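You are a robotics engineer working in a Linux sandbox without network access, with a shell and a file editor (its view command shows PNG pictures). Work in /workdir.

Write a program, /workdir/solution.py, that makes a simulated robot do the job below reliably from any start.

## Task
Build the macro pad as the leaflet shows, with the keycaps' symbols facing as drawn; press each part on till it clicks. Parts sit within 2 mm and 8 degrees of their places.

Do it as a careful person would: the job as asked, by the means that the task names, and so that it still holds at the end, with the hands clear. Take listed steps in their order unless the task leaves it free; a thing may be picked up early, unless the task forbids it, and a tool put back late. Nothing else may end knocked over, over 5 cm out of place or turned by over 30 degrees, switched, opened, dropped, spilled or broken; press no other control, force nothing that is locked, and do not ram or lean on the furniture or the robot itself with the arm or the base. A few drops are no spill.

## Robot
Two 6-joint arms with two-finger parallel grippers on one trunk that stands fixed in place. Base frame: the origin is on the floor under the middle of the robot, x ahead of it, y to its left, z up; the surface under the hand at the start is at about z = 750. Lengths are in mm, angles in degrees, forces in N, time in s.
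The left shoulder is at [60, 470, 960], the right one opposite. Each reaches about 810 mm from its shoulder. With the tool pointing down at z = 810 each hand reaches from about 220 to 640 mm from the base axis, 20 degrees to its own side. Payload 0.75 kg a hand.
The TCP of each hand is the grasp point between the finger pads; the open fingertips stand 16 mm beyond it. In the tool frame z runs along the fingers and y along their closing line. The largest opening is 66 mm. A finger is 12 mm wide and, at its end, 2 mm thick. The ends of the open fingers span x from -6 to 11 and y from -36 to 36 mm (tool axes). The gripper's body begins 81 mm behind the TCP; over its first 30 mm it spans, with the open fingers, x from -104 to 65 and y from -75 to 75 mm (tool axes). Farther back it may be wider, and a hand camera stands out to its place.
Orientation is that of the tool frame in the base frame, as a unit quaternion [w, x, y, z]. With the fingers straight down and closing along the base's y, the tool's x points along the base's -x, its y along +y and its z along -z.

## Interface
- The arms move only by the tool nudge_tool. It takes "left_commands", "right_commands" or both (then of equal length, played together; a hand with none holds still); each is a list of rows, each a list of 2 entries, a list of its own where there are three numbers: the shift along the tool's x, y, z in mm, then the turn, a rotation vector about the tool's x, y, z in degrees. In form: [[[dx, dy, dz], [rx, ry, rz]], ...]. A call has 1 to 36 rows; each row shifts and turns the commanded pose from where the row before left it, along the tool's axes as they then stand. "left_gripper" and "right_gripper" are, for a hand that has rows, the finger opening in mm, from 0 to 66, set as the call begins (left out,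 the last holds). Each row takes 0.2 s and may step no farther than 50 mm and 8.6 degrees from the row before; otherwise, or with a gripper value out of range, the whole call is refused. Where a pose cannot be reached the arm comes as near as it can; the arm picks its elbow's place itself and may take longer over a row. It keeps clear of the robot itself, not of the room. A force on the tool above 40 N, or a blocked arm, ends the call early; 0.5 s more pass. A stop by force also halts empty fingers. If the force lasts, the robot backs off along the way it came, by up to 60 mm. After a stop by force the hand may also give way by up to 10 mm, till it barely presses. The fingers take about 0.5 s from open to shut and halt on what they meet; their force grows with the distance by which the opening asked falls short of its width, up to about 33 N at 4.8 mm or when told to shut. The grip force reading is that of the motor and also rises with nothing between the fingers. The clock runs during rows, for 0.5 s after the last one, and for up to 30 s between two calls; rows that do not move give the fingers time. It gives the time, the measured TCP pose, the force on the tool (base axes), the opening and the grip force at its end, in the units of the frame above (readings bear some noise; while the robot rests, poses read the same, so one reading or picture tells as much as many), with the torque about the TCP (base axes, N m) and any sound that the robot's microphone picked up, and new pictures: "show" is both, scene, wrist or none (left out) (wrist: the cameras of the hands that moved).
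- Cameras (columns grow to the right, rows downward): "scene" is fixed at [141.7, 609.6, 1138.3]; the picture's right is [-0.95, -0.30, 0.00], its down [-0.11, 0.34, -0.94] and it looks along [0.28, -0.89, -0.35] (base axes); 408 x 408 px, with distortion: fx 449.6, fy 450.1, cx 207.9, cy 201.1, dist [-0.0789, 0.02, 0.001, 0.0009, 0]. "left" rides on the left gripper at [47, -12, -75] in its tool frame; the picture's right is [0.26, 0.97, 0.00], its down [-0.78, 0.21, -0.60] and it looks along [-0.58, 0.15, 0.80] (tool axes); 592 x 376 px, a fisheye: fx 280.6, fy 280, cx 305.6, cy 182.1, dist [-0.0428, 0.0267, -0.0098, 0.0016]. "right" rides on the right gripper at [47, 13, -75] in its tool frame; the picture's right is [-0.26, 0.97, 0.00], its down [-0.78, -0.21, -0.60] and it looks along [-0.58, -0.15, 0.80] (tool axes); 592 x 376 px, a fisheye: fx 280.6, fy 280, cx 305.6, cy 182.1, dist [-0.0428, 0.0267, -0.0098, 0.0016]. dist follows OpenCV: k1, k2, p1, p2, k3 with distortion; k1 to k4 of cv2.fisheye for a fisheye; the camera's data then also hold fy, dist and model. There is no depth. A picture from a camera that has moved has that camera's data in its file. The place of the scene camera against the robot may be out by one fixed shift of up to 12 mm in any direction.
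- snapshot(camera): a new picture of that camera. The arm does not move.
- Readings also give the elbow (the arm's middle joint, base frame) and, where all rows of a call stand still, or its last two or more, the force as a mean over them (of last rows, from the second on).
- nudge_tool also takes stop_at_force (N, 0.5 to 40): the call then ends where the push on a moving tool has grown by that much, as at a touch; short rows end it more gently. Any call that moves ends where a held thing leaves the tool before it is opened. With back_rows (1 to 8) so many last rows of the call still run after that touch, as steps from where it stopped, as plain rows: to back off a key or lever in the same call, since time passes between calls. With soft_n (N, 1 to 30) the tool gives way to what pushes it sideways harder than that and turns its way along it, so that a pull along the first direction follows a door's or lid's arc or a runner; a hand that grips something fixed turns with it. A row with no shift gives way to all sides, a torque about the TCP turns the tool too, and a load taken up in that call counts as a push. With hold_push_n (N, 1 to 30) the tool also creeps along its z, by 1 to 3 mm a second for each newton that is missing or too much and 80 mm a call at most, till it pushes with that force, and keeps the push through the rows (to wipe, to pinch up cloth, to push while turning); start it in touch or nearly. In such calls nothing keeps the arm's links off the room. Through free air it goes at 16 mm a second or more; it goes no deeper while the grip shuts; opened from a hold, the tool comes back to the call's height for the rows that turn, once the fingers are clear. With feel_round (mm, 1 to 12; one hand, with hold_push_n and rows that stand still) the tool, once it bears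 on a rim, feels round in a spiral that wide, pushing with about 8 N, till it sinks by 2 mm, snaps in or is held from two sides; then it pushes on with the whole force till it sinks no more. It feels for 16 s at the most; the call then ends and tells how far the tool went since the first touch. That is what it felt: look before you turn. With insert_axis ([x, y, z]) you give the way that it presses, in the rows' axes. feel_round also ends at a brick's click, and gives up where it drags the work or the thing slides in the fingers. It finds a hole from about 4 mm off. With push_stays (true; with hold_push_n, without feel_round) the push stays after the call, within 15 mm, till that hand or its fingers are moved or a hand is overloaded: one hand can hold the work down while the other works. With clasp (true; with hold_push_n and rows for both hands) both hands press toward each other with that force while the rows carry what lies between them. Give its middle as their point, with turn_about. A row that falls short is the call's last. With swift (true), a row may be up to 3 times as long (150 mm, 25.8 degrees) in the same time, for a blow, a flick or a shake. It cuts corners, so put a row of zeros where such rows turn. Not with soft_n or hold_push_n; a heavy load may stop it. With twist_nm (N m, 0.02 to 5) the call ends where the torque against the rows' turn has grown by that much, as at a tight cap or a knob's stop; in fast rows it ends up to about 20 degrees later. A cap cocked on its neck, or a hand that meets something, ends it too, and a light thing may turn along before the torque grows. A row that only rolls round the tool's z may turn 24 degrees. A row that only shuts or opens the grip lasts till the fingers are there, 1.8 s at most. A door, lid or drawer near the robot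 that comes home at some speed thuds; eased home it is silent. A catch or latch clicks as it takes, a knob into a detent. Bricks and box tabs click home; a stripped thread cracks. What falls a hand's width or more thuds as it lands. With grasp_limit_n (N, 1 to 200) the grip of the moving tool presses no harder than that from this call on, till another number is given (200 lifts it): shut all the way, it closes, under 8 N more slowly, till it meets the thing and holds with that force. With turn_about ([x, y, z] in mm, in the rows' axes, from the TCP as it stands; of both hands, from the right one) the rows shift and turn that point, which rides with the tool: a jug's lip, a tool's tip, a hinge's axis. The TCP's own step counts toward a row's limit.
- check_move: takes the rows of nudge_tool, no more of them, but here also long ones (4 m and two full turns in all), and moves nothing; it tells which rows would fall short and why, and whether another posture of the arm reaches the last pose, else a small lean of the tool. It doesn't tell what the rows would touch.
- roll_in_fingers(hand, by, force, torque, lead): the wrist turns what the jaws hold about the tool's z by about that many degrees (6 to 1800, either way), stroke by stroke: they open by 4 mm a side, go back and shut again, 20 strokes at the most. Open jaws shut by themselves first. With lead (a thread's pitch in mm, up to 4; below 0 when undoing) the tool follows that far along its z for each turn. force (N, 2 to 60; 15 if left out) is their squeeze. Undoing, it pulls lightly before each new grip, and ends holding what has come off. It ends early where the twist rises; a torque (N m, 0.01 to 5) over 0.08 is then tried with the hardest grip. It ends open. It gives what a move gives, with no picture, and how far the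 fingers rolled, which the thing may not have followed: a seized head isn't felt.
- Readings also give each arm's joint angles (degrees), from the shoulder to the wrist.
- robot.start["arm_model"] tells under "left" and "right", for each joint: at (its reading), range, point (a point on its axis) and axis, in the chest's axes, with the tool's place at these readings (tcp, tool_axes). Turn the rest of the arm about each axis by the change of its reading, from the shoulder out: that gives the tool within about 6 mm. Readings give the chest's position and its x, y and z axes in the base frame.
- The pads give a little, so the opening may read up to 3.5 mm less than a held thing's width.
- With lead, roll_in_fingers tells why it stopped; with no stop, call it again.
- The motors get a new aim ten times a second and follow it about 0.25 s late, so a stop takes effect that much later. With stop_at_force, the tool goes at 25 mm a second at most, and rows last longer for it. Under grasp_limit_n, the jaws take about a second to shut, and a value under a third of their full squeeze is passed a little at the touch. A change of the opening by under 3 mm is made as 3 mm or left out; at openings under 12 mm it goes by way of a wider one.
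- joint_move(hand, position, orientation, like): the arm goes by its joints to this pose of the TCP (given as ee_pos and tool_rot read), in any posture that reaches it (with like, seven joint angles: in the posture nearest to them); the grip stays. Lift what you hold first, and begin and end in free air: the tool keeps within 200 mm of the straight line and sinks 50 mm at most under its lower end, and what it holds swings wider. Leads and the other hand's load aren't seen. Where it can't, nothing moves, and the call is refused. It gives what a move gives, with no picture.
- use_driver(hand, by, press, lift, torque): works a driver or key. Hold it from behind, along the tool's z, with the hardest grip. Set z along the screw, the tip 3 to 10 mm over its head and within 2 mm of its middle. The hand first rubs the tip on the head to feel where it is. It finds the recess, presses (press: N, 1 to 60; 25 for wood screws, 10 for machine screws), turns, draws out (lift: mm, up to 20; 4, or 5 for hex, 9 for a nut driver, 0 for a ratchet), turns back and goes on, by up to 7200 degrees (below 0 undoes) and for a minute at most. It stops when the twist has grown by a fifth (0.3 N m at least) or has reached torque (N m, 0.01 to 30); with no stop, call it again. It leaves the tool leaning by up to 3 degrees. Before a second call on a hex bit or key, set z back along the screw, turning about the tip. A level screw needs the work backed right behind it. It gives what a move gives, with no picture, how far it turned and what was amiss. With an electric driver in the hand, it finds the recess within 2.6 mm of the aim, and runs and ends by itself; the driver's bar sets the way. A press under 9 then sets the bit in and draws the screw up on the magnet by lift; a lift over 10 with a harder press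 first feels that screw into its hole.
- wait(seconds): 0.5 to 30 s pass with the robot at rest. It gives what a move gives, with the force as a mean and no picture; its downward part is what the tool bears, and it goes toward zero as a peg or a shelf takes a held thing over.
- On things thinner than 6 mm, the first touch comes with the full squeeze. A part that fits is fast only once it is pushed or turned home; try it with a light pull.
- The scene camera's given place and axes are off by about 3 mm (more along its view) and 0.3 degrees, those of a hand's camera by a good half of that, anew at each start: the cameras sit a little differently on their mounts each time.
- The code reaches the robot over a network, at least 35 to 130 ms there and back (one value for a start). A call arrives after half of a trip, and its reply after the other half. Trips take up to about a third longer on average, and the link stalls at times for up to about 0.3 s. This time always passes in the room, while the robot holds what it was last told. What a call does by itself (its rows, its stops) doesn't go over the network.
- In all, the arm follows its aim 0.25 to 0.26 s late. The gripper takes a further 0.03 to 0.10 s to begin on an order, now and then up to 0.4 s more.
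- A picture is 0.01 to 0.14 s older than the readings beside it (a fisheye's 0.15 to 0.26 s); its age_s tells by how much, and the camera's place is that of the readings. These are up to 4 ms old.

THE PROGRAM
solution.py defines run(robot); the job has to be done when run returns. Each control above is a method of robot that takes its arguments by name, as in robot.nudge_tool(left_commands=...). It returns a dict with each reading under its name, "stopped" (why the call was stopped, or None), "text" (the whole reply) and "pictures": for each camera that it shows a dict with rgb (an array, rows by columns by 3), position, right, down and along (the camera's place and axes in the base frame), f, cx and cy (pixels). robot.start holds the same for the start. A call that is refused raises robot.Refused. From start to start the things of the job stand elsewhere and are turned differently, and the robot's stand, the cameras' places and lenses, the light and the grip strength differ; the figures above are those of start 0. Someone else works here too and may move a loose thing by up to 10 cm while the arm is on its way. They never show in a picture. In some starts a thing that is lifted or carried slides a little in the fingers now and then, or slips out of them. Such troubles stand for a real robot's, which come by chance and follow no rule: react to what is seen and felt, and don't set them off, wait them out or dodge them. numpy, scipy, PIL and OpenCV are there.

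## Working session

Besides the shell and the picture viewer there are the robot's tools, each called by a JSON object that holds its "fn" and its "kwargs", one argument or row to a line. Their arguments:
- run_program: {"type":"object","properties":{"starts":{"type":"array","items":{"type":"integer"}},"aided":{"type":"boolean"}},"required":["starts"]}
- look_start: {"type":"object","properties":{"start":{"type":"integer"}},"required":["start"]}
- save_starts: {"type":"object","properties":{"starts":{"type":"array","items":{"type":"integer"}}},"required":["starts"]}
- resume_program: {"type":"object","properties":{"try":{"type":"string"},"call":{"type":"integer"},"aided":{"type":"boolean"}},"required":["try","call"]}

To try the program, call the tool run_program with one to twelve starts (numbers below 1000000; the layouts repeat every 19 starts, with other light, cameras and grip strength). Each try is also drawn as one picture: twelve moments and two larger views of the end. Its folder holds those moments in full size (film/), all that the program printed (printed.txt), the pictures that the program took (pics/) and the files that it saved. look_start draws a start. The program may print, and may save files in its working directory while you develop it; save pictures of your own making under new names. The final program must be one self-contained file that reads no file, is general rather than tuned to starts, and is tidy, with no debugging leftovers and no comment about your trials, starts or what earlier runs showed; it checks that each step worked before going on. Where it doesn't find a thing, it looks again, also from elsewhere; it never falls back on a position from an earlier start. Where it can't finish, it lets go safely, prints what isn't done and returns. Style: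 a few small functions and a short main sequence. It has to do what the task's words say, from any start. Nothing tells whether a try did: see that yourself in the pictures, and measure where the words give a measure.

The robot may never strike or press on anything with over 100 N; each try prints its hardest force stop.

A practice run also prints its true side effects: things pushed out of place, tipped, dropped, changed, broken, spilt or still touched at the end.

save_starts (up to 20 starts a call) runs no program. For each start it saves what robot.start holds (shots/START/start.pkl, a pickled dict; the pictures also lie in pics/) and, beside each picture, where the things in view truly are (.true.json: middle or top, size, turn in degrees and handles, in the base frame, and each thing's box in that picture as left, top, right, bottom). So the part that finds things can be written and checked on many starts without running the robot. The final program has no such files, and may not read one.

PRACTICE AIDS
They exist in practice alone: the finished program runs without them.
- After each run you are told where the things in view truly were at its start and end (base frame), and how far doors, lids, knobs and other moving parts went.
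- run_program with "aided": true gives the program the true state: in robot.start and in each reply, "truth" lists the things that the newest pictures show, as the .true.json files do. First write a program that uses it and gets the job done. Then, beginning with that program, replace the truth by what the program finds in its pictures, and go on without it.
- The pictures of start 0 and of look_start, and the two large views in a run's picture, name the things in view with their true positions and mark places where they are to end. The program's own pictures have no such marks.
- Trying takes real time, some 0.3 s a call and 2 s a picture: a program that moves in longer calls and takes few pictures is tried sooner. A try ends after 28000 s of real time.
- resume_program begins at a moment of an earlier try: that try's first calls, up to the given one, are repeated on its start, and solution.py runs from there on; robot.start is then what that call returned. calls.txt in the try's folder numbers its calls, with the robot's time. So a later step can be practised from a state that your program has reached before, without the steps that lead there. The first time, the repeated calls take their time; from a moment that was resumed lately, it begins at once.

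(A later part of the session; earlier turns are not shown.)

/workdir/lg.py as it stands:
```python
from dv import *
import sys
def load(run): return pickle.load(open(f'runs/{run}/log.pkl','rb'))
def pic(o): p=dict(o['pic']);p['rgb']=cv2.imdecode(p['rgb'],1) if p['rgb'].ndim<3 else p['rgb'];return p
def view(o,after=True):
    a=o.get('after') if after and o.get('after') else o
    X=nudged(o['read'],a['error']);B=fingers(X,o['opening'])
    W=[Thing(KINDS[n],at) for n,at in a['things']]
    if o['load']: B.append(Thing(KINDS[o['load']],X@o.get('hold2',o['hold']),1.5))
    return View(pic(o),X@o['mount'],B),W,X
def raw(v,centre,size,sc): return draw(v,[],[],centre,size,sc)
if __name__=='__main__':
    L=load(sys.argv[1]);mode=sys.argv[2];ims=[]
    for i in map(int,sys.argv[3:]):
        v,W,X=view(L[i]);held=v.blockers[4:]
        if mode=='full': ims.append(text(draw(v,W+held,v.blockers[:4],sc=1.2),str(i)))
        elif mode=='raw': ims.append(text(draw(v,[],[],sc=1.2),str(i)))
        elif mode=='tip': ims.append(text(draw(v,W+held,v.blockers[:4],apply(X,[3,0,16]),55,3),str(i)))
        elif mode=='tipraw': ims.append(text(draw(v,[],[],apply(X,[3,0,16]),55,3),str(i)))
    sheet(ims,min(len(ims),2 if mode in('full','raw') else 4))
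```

```bash
cd /workdir && wc -l main.py && diff main.py main_v11.py | head -150 && cat t105.py
```

```text
1566 main.py
543c543
<     def spots(self, board, pad, slid, cell=2):
---
>     def spots(self, board, pad, cell=2):
545c545
<         grid = np.mgrid[-145:130 - min(int(slid[0]), 0):cell, -290:291:cell, 8:9].transpose(1, 2, 3, 0)[:, :, 0]
---
>         grid = np.mgrid[-145:126:cell, -290:291:cell, 8:9].transpose(1, 2, 3, 0)[:, :, 0]
739,740c739
<             slack = 10 + np.clip(500 - self.stretch(self.aim), 0, 140) / 35     # a folded arm trails farther
<             bears = (lag[2] > 11 + over / 3 or lag[2] > 4 and norm(lag[:2]) > slack + over / 3
---
>             bears = (lag[2] > 11 + over / 3 or lag[2] > 4 and norm(lag[:2]) > 10 + over / 3
892,899d890
<     def remove(self, part):
<         """Notes that the part is taken. If it was on a stand, that shows where the stand now is from the pad."""
<         self.loose.remove(part)
<         at = inv(self.pad.at) @ part.at
<         for stand in self.stands:
<             if stand.kind is part.kind is DISPLAY and tilt_of(at) < 15 and norm(at[:3, 3] - stand.place) < 30:
<                 stand.at = at
< 
1045c1036
<                  for search in searches for place in search.spots(self.board, self.pad, self.slid)[:4]]
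---
>                  for search in searches for place in search.spots(self.board, self.pad)[:4]]
1211c1202
<     for grasp in sorted(grasps, key=cost)[:60]:
---
>     for grasp in sorted(grasps, key=cost)[:12]:
1255,1256c1246
<     """Grips a free stretch of the rail on the hand's side. Its height hardly shows in a picture,
<     so for that the hand goes by its reading, and after a miss it goes lower."""
---
>     """Grips a free stretch of the rail on the hand's side. Its height hardly shows, so a miss is tried lower."""
1266,1267c1256
<     hand.error[2] = 0
<     hand.go(tool(25), stride=10)
---
>     hand.go(tool(20), stride=10)
1269c1258
<     for height in (5, -2):
---
>     for height in (1, -6):
1343c1332
<             kit.remove(part)
---
>             kit.loose.remove(part)
1497a1487
>         bring_within_reach(kit)
1499,1500d1488
<         if kit.board.aside(part.middle) < 0:
<             bring_within_reach(kit)
from lg import *
import time
L=load('050_start200')
def mk(o):
    v,W,X=view(o)
    k=Kit.__new__(Kit); k.pad=W[0]; k.board=W[-1]; k.fitted=W[1:5]; k.loose=W[5:-1]; k.home=np.array([525,-39,759.])
    return k,v
for i in range(2,19):
    if 'after' not in L[i]: continue
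    k,v=mk(L[i]); k2,_=mk(L[18]); k=k2
    s=k.search(v,SWITCH,Thing(SWITCH,v.at))
    sp=s.spots(k.board,k.pad,k.slid)
    d=norm(sp[:,:2]-[647,175],axis=1) if len(sp) else []
    out=[(p.round().astype(int).tolist(),round(s.poses(p,k.floors(p))[0][0],2)) for p in sp[:4]]
    print(i,L[i]['h'],'rank',[int(j) for j in np.where(np.array(d)<25)[0]],len(sp),out, 'shown',v.shows(np.array([[647,175,758.]]),v.blockers), 'true score',round(s.poses(np.array([647,175,758.]),k.floors(np.array([647,175,758.])))[0][0],2))
```

```bash
cd /workdir && sed -n 1,520p main.py
```

```text
"""Builds the macro pad: switches, keycaps, display and knobs, in the leaflet's order.

Everything is found with the hand cameras, first by colour and then by fitting its edges.
The same edge fit tells how far a hand truly is from its reading. Poses are 4 x 4 matrices in
the base frame; lengths are in mm and angles in degrees.
"""
import itertools
from dataclasses import dataclass

import cv2
import numpy as np
from numpy.linalg import inv, norm
from scipy.spatial import ConvexHull
from scipy.spatial.transform import Rotation


class Trouble(Exception):
    """A step did not work."""


# ---------------------------------------------------------------------------------- geometry

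UP = np.array([0., 0, 1])
DOWN = np.diag([-1., 1, -1])


def rot(vector):
    return cv2.Rodrigues(np.radians(np.asarray(vector, float)))[0]


def pose(place=(0, 0, 0), axes=np.eye(3)):
    M = np.eye(4)
    M[:3, :3], M[:3, 3] = axes, place
    return M


def twist(six):
    return pose(six[:3], rot(six[3:]))


def apply(M, points):
    return np.asarray(points, float) @ M[:3, :3].T + M[:3, 3]


def shifted(M, by):
    return pose(M[:3, 3] + by, M[:3, :3])


def gap(A, B=np.eye(4)):
    """The shift and the turn that take pose B to pose A."""
    turn = Rotation.from_matrix(A[:3, :3] @ B[:3, :3].T).as_rotvec(degrees=True)
    return np.r_[A[:3, 3] - B[:3, 3], turn]


def distance(A, B):
    return norm(gap(A, B) * [1, 1, 1, 2, 2, 2])


def nudged(M, six):
    return pose(M[:3, 3] + six[:3], rot(six[3:]) @ M[:3, :3])


def yaw_of(M):
    return np.degrees(np.arctan2(M[1, 0], M[0, 0]))


def tilt_of(M):
    return np.degrees(np.arccos(np.clip(M[2, 2], -1, 1)))


def upright(place, yaw):
    return pose(place, rot(yaw * UP))


def wrapped(angle, period=360):
    return (angle + period / 2) % period - period / 2


def box(length, width, z, corner=0., at=(0, 0)):
    """The outline of a level rectangle, with rounded corners if asked."""
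    points = []
    for k, signs in enumerate([(1, 1), (-1, 1), (-1, -1), (1, -1)]):
        centre = at + np.multiply(signs, [length / 2 - corner, width / 2 - corner])
        for t in np.radians(90 * k + np.linspace(0, 90, 4 if corner else 1)):
            points.append([*(centre + corner * np.array([np.cos(t), np.sin(t)])), z])
    return np.array(points)


def circle(diameter, z, count=24):
    t = np.arange(count) * 2 * np.pi / count
    return np.c_[diameter / 2 * np.cos(t), diameter / 2 * np.sin(t), np.full(count, z)]


def prism(outline, height):
    return np.vstack([outline, outline + height * UP])


def sides(*outlines):
    return [pair for o in outlines for pair in zip(o, np.roll(o, -1, 0))]


# ------------------------------------------------------------------------------------ models

class Shape:
    """A convex body with some sharp lines on it."""

    def __init__(self, solid, lines=(), silhouette=True):
        self.solid, self.silhouette = np.vstack(solid), silhouette
        self.lines = np.reshape(lines, (-1, 2, 3))
        hull = ConvexHull(self.solid)
        self.planes, self.area = np.unique(hull.equations.round(4), axis=0), hull.area
        self.middle, self.size = (self.solid.max(0) + self.solid.min(0)) / 2, np.ptp(self.solid, axis=0)
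        self.radius = norm(self.solid - self.middle, axis=1).max()

    def edges(self, eye):
        """The segments that show as edges from the eye."""
        if not self.silhouette:
            return self.lines
        rays, ahead = self.solid - eye, self.middle - eye
        across = np.cross(ahead, [1, .1, .01])
        flat = np.c_[rays @ across, rays @ np.cross(ahead, across) / norm(ahead)]
        flat *= 1000 / (rays @ ahead)[:, None]
        rim = cv2.convexHull(flat.astype(np.float32), returnPoints=False).ravel()
        return np.vstack([self.lines[~self.hides(eye, self.lines.mean(1), -.3)], sides(self.solid[rim])])

    def hides(self, eye, points, margin):
        outside = self.planes[:, :3] @ eye + self.planes[:, 3] - margin
        slope = (points - eye) @ self.planes[:, :3].T
        crossing = -outside / np.where(np.abs(slope) < 1e-9, 1e-9, slope)
        enter = np.where(slope < 0, crossing, 0).max(1).clip(0)
        return enter < np.where(slope >= 0, crossing, 1).min(1).clip(None, 1)


@dataclass(eq=False)
class Kind:
    """How a thing looks and, for a part, how it is held and fitted. Its origin is at its foot."""
    name: str
    shape: Shape
    colour: tuple = ()      # hue, saturation and brightness, against the grey mat
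    patches: tuple = ()     # where it has that colour
    contrast: float = .1    # how much they stand out at the least
    yaws: tuple = (0,)      # the turns to try in a search
    symmetry: float = 90    # the turn after which it is the same again; 0 if it is round
    rest: float = 0         # height of the foot over the mat while it lies ready
    grip: float = 0         # height of the fingertips over the foot
    width: float = 0        # the opening that holds it
    top: float = 0          # its height
    seat: float = 0         # height of the foot over the pad's top when it is home
    hover: float = 0        # height over that from which it is pressed on
    entry: float = 0        # height over that below which it is in its hole or on its pin
    push: float = 22        # the push, in N, under which it does not yet slide in the fingers
    pieces: tuple = ()      # its bodies and flat marks from the foot up, each with its colour
    tilts: tuple = ()       # how it may come to lie after a fall, turned about its y; the least first

    @property
    def corners(self):
        return np.vstack([points for points, _ in self.pieces])


@dataclass(eq=False)
class Thing:
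    kind: Kind
    at: np.ndarray
    margin: float = .7

    @property
    def place(self):
        return self.at[:3, 3]

    @property
    def middle(self):
        return apply(self.at, self.kind.shape.middle)

    def aside(self, places):
        """How far these places lie outside its outline."""
        shape = self.kind.shape
        return (np.abs(apply(inv(self.at), places) - shape.middle) - shape.size / 2)[..., :2].max(-1)

    def clearance(self, points):
        points = apply(inv(self.at), points)
        return np.min([np.maximum(p.min(0) - points, points - p.max(0)).max(1) for p, _ in self.kind.pieces], axis=0)


def moved(things, move):
    return [Thing(t.kind, move @ t.at) for t in things]


def carry(things, move):
    for thing in things:
        thing.at = move @ thing.at


WHITE, BLACK, CREAM, RED = (30, .02, 2.1), (30, .05, .45), (38, .2, 1.6), (5, .68, 1.2)
GOLD, SILVER = (39, .68, 1.5), (28, .03, 1.9)


def keycap(name, colour, ink, symmetry, *symbol):
    solid = [box(17.8, 17.8, 0, 2.2), box(17.2, 17.2, 4.8, 2.2), box(14.5, 14.5, 11.7, 2.2)]
    marks = [np.c_[np.array(s)[:, :2], np.full(len(s), 11.7)] for s in symbol]
    underside = [box(15, 15, 0), circle(7, 0, 12)]
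    pieces = [(np.vstack(solid), (*colour[:2], .8 * colour[2]))] + [(mark, ink) for mark in marks]
    return Kind(name + ' keycap', Shape(solid, sides(*marks, *underside)), colour, [box(16, 16, 9)],
                yaws=(0, 30, -30), symmetry=symmetry, grip=3.2, width=16.8, top=11.7, seat=6, hover=7, entry=3.5,
                pieces=pieces, tilts=(0, 103, 180))


def arrows(way):
    return [[(3.7, way * y), (-3.7, way * y), (0, way * (y - 4.17))] for y in (4.17, 0)]


def knob(name, colour, metal, diameter):
    foot, top, hole = circle(diameter, 0, 32), circle(diameter, 15.7, 32), circle(6.5, 0, 16)
    return Kind(name + ' knob', Shape([foot, top], sides(top, hole)), colour, [top],
                symmetry=0, grip=4, width=diameter - .4, top=15.7, seat=2.2, hover=14, entry=7.5, push=11,
                pieces=[(hole, BLACK), (np.vstack([foot, top]), metal)], tilts=(0, 90, 180))


PAD_HEIGHT, PITCH = 17.8, 19.05
HOLES = [(x, 23.5 + PITCH * (k - 1.5)) for x in (6, -37) for k in range(4)]
SLOT = (42, 23.5)
SHAFTS = [(22, -47), (-29, -47)]
RAIL_Y, RAIL_WIDTH = 244, 12
RAILS = [box(230, RAIL_WIDTH, 13.5, at=(0, y)) for y in (RAIL_Y, -RAIL_Y)]
PLUS = [p for x, y in [(1, 1), (-1, 1), (-1, -1), (1, -1)]
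        for p in [(3.5 * x, .84 * y), (.84 * x, .84 * y), (.84 * x, 3.5 * y)][::x * y]]

BOARD = Kind('board', Shape([box(230, 500, -2), box(230, 500, -8)],
                            sides(*RAILS) + sides(box(230, 470, -2))[1::2], False),
             (33, .45, 1.8), RAILS, .04, range(-30, 31, 5),
             pieces=[(prism(box(230, 500, 0), -8), None)] + [(prism(rail, -13.5), None) for rail in RAILS])
PAD = Kind('pad', Shape([box(114, 150, -1.5, 5.7), box(114, 150, -15, 5.7)],
                        sides(box(114, 150, 0, 5.7), box(3.8, 13.1, 0, at=SLOT),
                              *[box(14.45, 14.45, 0, at=h) for h in HOLES]), False),
           (223, .38, .75), [box(114, 150, 0)], .1, range(-40, 41, 10), rest=PAD_HEIGHT,
           pieces=[(prism(box(114, 150, 0), -PAD_HEIGHT), None)]
           + [(prism(box(8, 8, 0, at=shaft), 14), None) for shaft in SHAFTS])
HOUSING = np.vstack([box(12.6, 12.6, 3.3), box(15.4, 15.4, 7.9), box(15.4, 15.4, 9.3), box(11.75, 11.75, 14.6)])
SWITCH = Kind('switch', Shape([HOUSING], sides(box(6.4, 6.4, 14.6))),
              (5, .68, 1.5), [box(6.4, 6.4, 15)], yaws=(0, 30, -30),
              rest=1, grip=10.4, width=13.2, top=18, seat=-7.9, hover=7.5, entry=4,
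              pieces=[(prism(circle(3.6, 0), 3.3), CREAM), (HOUSING, CREAM),
                      (box(6.4, 6.4, 14.6), RED), (prism(circle(4, 14.6), 3.4), RED)],
              tilts=(32, 0, 60, 73, 105, 118, 138, 180))
KEYCAPS = [  # in the order of HOLES: the back row, then the front row, each from the right
    keycap('green', (114, .54, 1.2), WHITE, 360, [(3.3, 2.64), (-3.3, 2.64), (0, -4.23)]),
    keycap('yellow', (45, .74, 2.2), (43, .58, .6), 180, *[box(6.1, 1.84, 0, at=(0, y)) for y in (1.75, -1.75)]),
    keycap('orange', (23, .77, 2.1), WHITE, 90, box(6.06, 6.06, 0)),
    keycap('red', (2, .75, 1.6), WHITE, 90, circle(6.64, 0, 16)),
    keycap('white', (29, .1, 2.2), BLACK, 90, PLUS),
    keycap('purple', (276, .51, 1.4), WHITE, 180, box(2.15, 7.54, 0)),
    keycap('blue', (227, .58, 1.6), WHITE, 360, *arrows(1)),
    keycap('teal', (173, .58, 1.4), WHITE, 360, *arrows(-1))]
CASE = prism(box(15.8, 46, 6.3), 10)
DISPLAY = Kind('display', Shape([CASE], sides(box(11.6, 39.8, 16.3), box(16, 46, 16.3))),
               (218, .08, .45), [box(14.8, 45, 16.3)], yaws=range(-90, 90, 15),
               symmetry=180, grip=10, width=16.1, top=16.3, seat=-6.3, hover=9, entry=3,
               pieces=[(prism(box(2.5, 11, 0), 6.3), GOLD), (CASE, (20, .08, .6))], tilts=(0, 90, 180))
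KNOBS = [knob('small', (39, .68, 1.9), GOLD, 19.2), knob('large', (28, .04, 2.3), SILVER, 29.2)]
STEPS = ([(SWITCH, hole) for hole in HOLES[3::-1] + HOLES[:3:-1]] + list(zip(KEYCAPS, HOLES))
         + [(DISPLAY, SLOT)] + list(zip(KNOBS, SHAFTS)))

# A shut finger in the tool frame: its blade, its knuckle, and the edges that the camera sees.
TIP = np.array([-1.35, 0, 16.3])
BLADE = np.array([TIP, [8, 0, 16.4], [-1.35, 3, 16.3], [8, 3, 16.6],
                  [-27, 7, -56], [-27, 30, -56], [19, 5, -38], [19.3, 25.5, -38]])
KNUCKLE = np.array([[x, y, z] for y in (4.5, 40) for x, z in
                    [(-27, -80), (-27, -56), (19, -36), (28, -42), (33, -54), (30, -80)]])
FINGER_LINES = np.array([[[-24.93, 6.41, -49.7], [-1.35, -.1, 16.3]], [[-1.35, -.1, 16.3], [8, 0, 16.4]],
                         [[8.07, 3, 16.6], [18.1, 23.08, -32.3]]])
FINGERS = [(way, Kind('finger', Shape([body * [1, way, 1]]))) for way in (1, -1) for body in (BLADE, KNUCKLE)]
PALM = np.array([[x, y, -81] for x in np.linspace(-104, 65, 13) for y in (-75, -55, -38, -20, 0, 20, 38, 55, 75)
                 if abs(x) < 40 or abs(y) < 25])
WRIST = np.array([0, 0, -200])


def hand_points(opening):
    """Points on the outside of the fingers and the gripper's body."""
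    blade = [BLADE[:4] + share * (BLADE[[4, 6, 5, 7]] - BLADE[:4]) for share in (0, .06, .12, .2, .3, .45, .7, 1)]
    finger = np.vstack(blade + [KNUCKLE]) + [0, opening / 2, 0]
    return np.vstack([finger, finger * [1, -1, 1], PALM, WRIST + [0, 0, -40]])


# ------------------------------------------------------------------------------------ vision

NEAR, WIDE = (8, 5, 3, 2), (24, 16, 10, 7, 5, 3, 2)     # how far edges are sought, round by round, px
LEVEL = (3, 3, .01, .01, .01, 6)                        # the freedom of a thing that lies level
GOOD, FAIR, POOR = .8, .55, .3                          # shares of a model's edges that are found


def guesses(*offsets):
    """No offset, then each of these either way."""
    return [np.zeros(6)] + [way * np.array(o, float) for o in offsets for way in (1, -1)]


class View:
    """One picture of a hand camera, with the camera's pose and what the hand hides of it."""

    def __init__(self, picture, at, blockers=()):
        self.rgb, self.at, self.blockers = picture['rgb'].astype(np.float32) + 1, at, list(blockers)
        self.focal = np.array([picture['f'], picture['fy']])
        self.centre = np.array([picture['cx'], picture['cy']])
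        self.bend = [*picture['dist'][::-1], 1]
        light, tint = np.sqrt(self.rgb + 3).mean(2, keepdims=True), np.log(self.rgb + 30)
        self.tones = cv2.GaussianBlur(16 * light + 250 * (tint - tint.mean(2, keepdims=True)), (0, 0), .7)

    @property
    def fingers(self):
        return self.blockers[:len(FINGERS)]

    def project(self, points):
        p = apply(inv(self.at), points)
        radius = np.hypot(p[..., :1], p[..., 1:2]) + 1e-9
        angle = np.arctan2(radius, p[..., 2:])
        return self.centre + self.focal * p[..., :2] * angle * np.polyval(self.bend, angle ** 2) / radius

    def shows(self, points, covers):
        """Which points are in the picture and behind none of the covers."""
        uv, eye = self.project(points), self.at[:3, 3]
        shown = (uv > 4).all(1) & (uv < np.array(self.rgb.shape[1::-1]) - 5).all(1)
        shown &= norm(uv - self.centre, axis=1) < 270
        rays = (points - eye) / norm(points - eye, axis=1, keepdims=True)
        for cover in covers if shown.any() else ():
            shape = cover.kind.shape
            middle = apply(cover.at, shape.middle) - eye
            near = shown & (middle @ middle - (rays @ middle) ** 2 < (shape.radius + 2) ** 2)
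            if near.any():
                into = inv(cover.at)
                shown[near] = ~shape.hides(apply(into, eye), apply(into, points[near]), cover.margin)
        return shown

    def samples(self, things, covers):
        """Points along the visible edges of the things, and the edges' directions there."""
        found = [np.zeros((0, 6))]
        for thing in things:
            edges = apply(thing.at, thing.kind.shape.edges(apply(inv(thing.at), self.at[:3, 3])))
            pixels = norm(np.diff(self.project(edges), axis=1)[:, 0], axis=1)
            counts = np.maximum(pixels // 2.5, pixels > 1.2).clip(0, 150).astype(int)
            which = np.repeat(np.arange(len(edges)), counts)
            share = (np.arange(len(which)) - (counts.cumsum() - counts)[which] + .5) / counts[which]
            along = edges[which, 1] - edges[which, 0]
            points = edges[which, 0] + along * share[:, None]
            shown = self.shows(points, [t for t in things + covers if t is not thing])
            found.append(np.c_[points, along / norm(along, axis=1, keepdims=True)][shown])
        return np.hsplit(np.vstack(found), 2)

    def seek(self, uv, normals, reach):
        """How far along each normal the nearest clear edge lies, and how clear it is."""
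        steps = np.arange(-reach - 1.5, reach + 1.6, .5)
        line = uv[:, None] + steps[:, None] * normals[:, None]
        aside = normals[:, None, ::-1] * [1, -1]
        profile = sum(cv2.remap(self.tones, (line + k * aside).astype(np.float32), None, cv2.INTER_LINEAR)
                      for k in (-1, 0, 1)) / 3
        slope, steps = norm(profile[:, 2:] - profile[:, :-2], axis=2), steps[2:-2]
        peak = (slope[:, 1:-1] >= slope[:, :-2]) & (slope[:, 1:-1] > slope[:, 2:])
        score = peak * slope[:, 1:-1].clip(0, 25) ** .7 * np.exp(-.5 * (steps / (.6 * reach)) ** 2)
        rows, best = np.arange(len(uv)), score.argmax(1)
        a, b, c = (slope[rows, best + k] for k in range(3))
        offset = steps[best] + np.clip(.25 * (a - c) / np.minimum(a - 2 * b + c, -1e-6), -.5, .5)
        return offset, (peak[rows, best] & (b > 3)) * np.minimum(b / 12, 1)

    def align(self, things, covers, frame, freedom, reaches=NEAR, start=np.zeros(6), least=20):
        """Moves the things as one onto their edges in the picture. Freedom is how far they may well be
        off, along and about the frame's axes. Gives the share of edges that match, and the move."""
        def move(x):
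            return frame @ twist(x) @ inv(frame)

        def miss(x):
            return ((self.project(apply(move(x), points)) - uv) * normals).sum(1) - offset

        x, prior = start, np.diag(1 / np.square(freedom))
        for reach in reaches:
            points, along = self.samples(moved(things, move(x)), covers)
            if len(points) < least:
                return 0, np.eye(4)
            uv = self.project(points)
            normals = (self.project(points + .1 * along) - uv)[:, ::-1] * [1, -1]
            normals /= norm(normals, axis=1, keepdims=True) + 1e-9
            offset, clarity = self.seek(uv, normals, reach)
            points = apply(inv(move(x)), points)
            rest = miss(x)
            J = np.transpose([(miss(x + .01 * e) - rest) / .01 for e in np.eye(6)])
            for _ in range(4):
                weight = clarity ** 2 / (1 + (4 * rest / reach) ** 2) / (.5 + reach / 5) ** 2
                step = -np.linalg.solve(J.T @ (J * weight[:, None]) + prior, J.T @ (weight * rest) + prior @ x)
                x, rest = x + step, rest + J @ step
        allowed = np.maximum(.7, 100 / norm(points - self.at[:3, 3], axis=1))
        return np.mean((np.abs(rest) < allowed) & (clarity > 0)), move(x)

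    def fit(self, things, covers, frame, freedom, starts):
        """Aligns from one start after the other, and then from afar, till the match is good."""
        best = 0, np.eye(4)
        for reaches, start in [(NEAR, s) for s in starts] + [(WIDE, starts[0])]:
            result = self.align(things, covers, frame, freedom, reaches, start)
            best = result if result[0] > best[0] + .08 else best
            if best[0] > GOOD:
                break
        match, move = best
        if things[0].kind is DISPLAY and tilt_of(things[0].at) < 30:
            move = pose(self.screen_offset(move @ things[0].at)) @ move
        return match, move

    def screen_offset(self, at):
        """The two ends of a display's frame are easily taken for those of its screen, which is darker.
        Gives the shift that sets this right."""
        along, shifts = np.arange(-30, 30, .25), np.arange(-5, 5, .25)
        uv = self.project(apply(at, [[[x, y, DISPLAY.top] for x in range(-4, 5)] for y in along]))
        light = np.log(cv2.remap(self.rgb.mean(2), uv.astype(np.float32), None, cv2.INTER_LINEAR) + 1).mean(1)
        frame, screen = (np.interp(shifts + [[y], [-y]], along, light) for y in (21.2, 18.6))
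        shift = shifts[np.tanh(frame - screen).sum(0).argmax()]
        return at[:3, 1] * shift * (abs(shift) > 1.5)

    def grey(self, board=None, covers=(), near=None):
        """The colour of the mat, near a place if given; while that is not found, of the picture's middle tones."""
        if board:
            points = apply(board.at, np.mgrid[-100:101:8, -230:231:8, 0:1].reshape(3, -1).T)
            points = points[self.shows(points, self.blockers + list(covers))]
            if near is not None:
                points = points[np.argsort(norm(points - near, axis=1))[:60]]
            if len(points) > 30:
                return np.median(self.rgb[tuple(self.project(points).round().astype(int).T[::-1])], axis=0)
        pixels = self.rgb[::4, ::4].reshape(-1, 3)
        low, high = np.percentile(pixels.sum(1), [55, 85])
        return np.median(pixels[(pixels.sum(1) >= low) & (pixels.sum(1) <= high)], axis=0)

    def colour_map(self, kind, centre, board, cell, half):
        """A level grid of places for the kind's foot, and how much its colour shows over each."""
        places = centre + cell * np.mgrid[-half:half, -half:half, 0:1].transpose(1, 2, 3, 0)[:, :, 0]
        uv = self.project(places + kind.patches[0][0, 2] * UP)
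        flat = cv2.remap(self.rgb / self.grey(board), uv.astype(np.float32), None, cv2.INTER_LINEAR)
        return places, np.exp(-.5 * unlike(cv2.cvtColor(flat + 1e-3, cv2.COLOR_RGB2HSV), kind.colour, .45))

    def candidates(self, kind, floor, board=None, cell=1.5):
        """Things of this kind wherever a patch of its colour and size stands out, the likeliest first."""
        z = floor + kind.rest
        centre = np.r_[self.at[:2, 3] + self.at[:2, 2] * (self.at[2, 3] - z) / 2, z]
        places, alike = self.colour_map(kind, centre, board, cell, 200)
        found = []
        for yaw in kind.yaws:
            score = stands_out(alike, kind, yaw, cell)
            peaks = (score == cv2.dilate(score, np.ones((9, 9)))) & (score > kind.contrast)
            found += [(s, upright(p, yaw)) for s, p in zip(score[peaks], places[peaks])]
        return [Thing(kind, at) for _, at in sorted(found, key=lambda f: -f[0])]

    def colour_offset(self, part, board, cell=.5):
        """The shift, in the part's axes, to where its colour shows best close by."""
        places, alike = self.colour_map(part.kind, part.place, board, cell, 50)
        score = stands_out(alike, part.kind, yaw_of(part.at), cell)
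        score[norm(places - part.place, axis=2) > 12] = -1
        return np.r_[apply(inv(part.at), places.reshape(-1, 3)[score.argmax()]), 0, 0, 0]

    def best_of(self, group, places, covers, freedom, needed):
        """The pose of a large thing that matches best, if enough of it is in the picture."""
        best = needed, None
        for at in places:
            trial = moved(group, at @ inv(group[0].at))
            match, move = self.align(trial, self.blockers + covers, at, freedom, WIDE, least=130)
            best = (match, move @ at) if match > best[0] else best
        return best[1]


def unlike(hsv, colour, shading):
    """How far each pixel is from a colour whose brightness varies with the shading."""
    h, s, v = colour
    return ((wrapped(hsv[..., 0] - h) * s / 6) ** 2 + ((hsv[..., 1] - s) / .16) ** 2
            + (np.log(hsv[..., 2] / v) / shading) ** 2)


def stands_out(alike, kind, yaw, cell):
    """For each place, the mean over the kind's patches less the mean over a band around them."""
    outlines = [(p @ rot(yaw * UP).T)[:, 1::-1] / cell for p in kind.patches]
    half = int(np.abs(outlines).max()) + 6
    inside = np.zeros((2 * half + 1,) * 2, np.uint8)
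    cv2.fillPoly(inside, [(o + half).round().astype(np.int32) for o in outlines], 1)
    band = cv2.dilate(inside, np.ones((9, 9))) - cv2.dilate(inside, np.ones((3, 3)))
    return cv2.filter2D(alike, -1, inside / inside.sum() - band / band.sum(), borderType=cv2.BORDER_CONSTANT)


class Search:
    """Looks in one picture for a part that may lie anyhow, by where its colours show."""
    BORDER = 200

    def __init__(self, view, kind, near, board, pad, others):
        self.view, self.kind, self.covers = view, kind, view.blockers + [pad] + others
        self.colours = list(dict.fromkeys(colour for _, colour in sorted(kind.pieces, key=lambda p: -np.ptp(p[0]))))
        # The display differs from a shadow by no more than a slight tint, and its plug is small.
        blur, tint, weight = (1, .04, 2) if kind is DISPLAY else (.5, .07, 1)
        hsv = cv2.cvtColor(cv2.GaussianBlur(view.rgb, (0, 0), blur) / view.grey(board, [pad], near), cv2.COLOR_RGB2HSV)
        light = np.log(hsv[..., 2])
        ground = np.minimum((hsv[..., 1] / tint) ** 2 + (light / np.where(light > 0, .2, .45)) ** 2,
                            unlike(hsv, PAD.colour, .35)).clip(0, 4)
        body, mark = (ground - unlike(hsv, colour, .6).clip(0, 7) for colour in self.colours)
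        body[(view.rgb.max(2) > 248) & (kind in KNOBS)] = 4     # glare
        if kind is DISPLAY:
            body = np.maximum(body, ground - unlike(hsv, kind.colour, .4))
        self.gains = np.dstack([body, weight * (1.5 * mark - .5 * body), -body.clip(0)]).astype(np.float32) / 4
        for thing in others + view.blockers:
            outline = view.project(apply(thing.at, thing.kind.shape.solid)).round().astype(np.int32)
            cv2.fillConvexPoly(self.gains, cv2.convexHull(outline), (0, 0, 0))
        self.gains = np.pad(self.gains, [[self.BORDER]] * 2 + [[0]])

    def sketch(self, at, corner, size):
        """Where a part at this pose would show its body, its marks, and a band round both."""
        labels = np.zeros((size, size), np.uint8)
        facing = apply(inv(at), self.view.at[:3, 3])[2] > self.kind.top / 2
        for points, colour in self.kind.pieces[::1 if facing else -1]:
            outline = (16 * (self.view.project(apply(at, points)) - corner)).astype(np.int32)
            outline = cv2.convexHull(outline) if np.ptp(points[:, 2]) else outline
            cv2.fillPoly(labels, [outline], 1 + self.colours.index(colour), shift=4)
        band = cv2.dilate(labels.clip(0, 1), np.ones((7, 7))) - cv2.dilate(labels.clip(0, 1), np.ones((3, 3)))
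        return np.dstack([labels == 1, labels == 2, band]).astype(np.float32)

    def slide(self, at, reach):
        """The best score of a part that is shifted over the board from this pose, and its pose there."""
        middle = apply(at, self.kind.shape.middle)
        uv, scale = self.view.project(middle), self.view.focal[0] / norm(middle - self.view.at[:3, 3])
        half, play = int(scale * (self.kind.shape.radius + 2)) + 4, int(scale * reach)
        x, y = (uv.round() - half - play + self.BORDER).astype(int)
        size = 2 * (half + play) + 1
        window = self.gains[max(y, 0):y + size, max(x, 0):x + size]
        if window.shape[:2] != (size, size):
```

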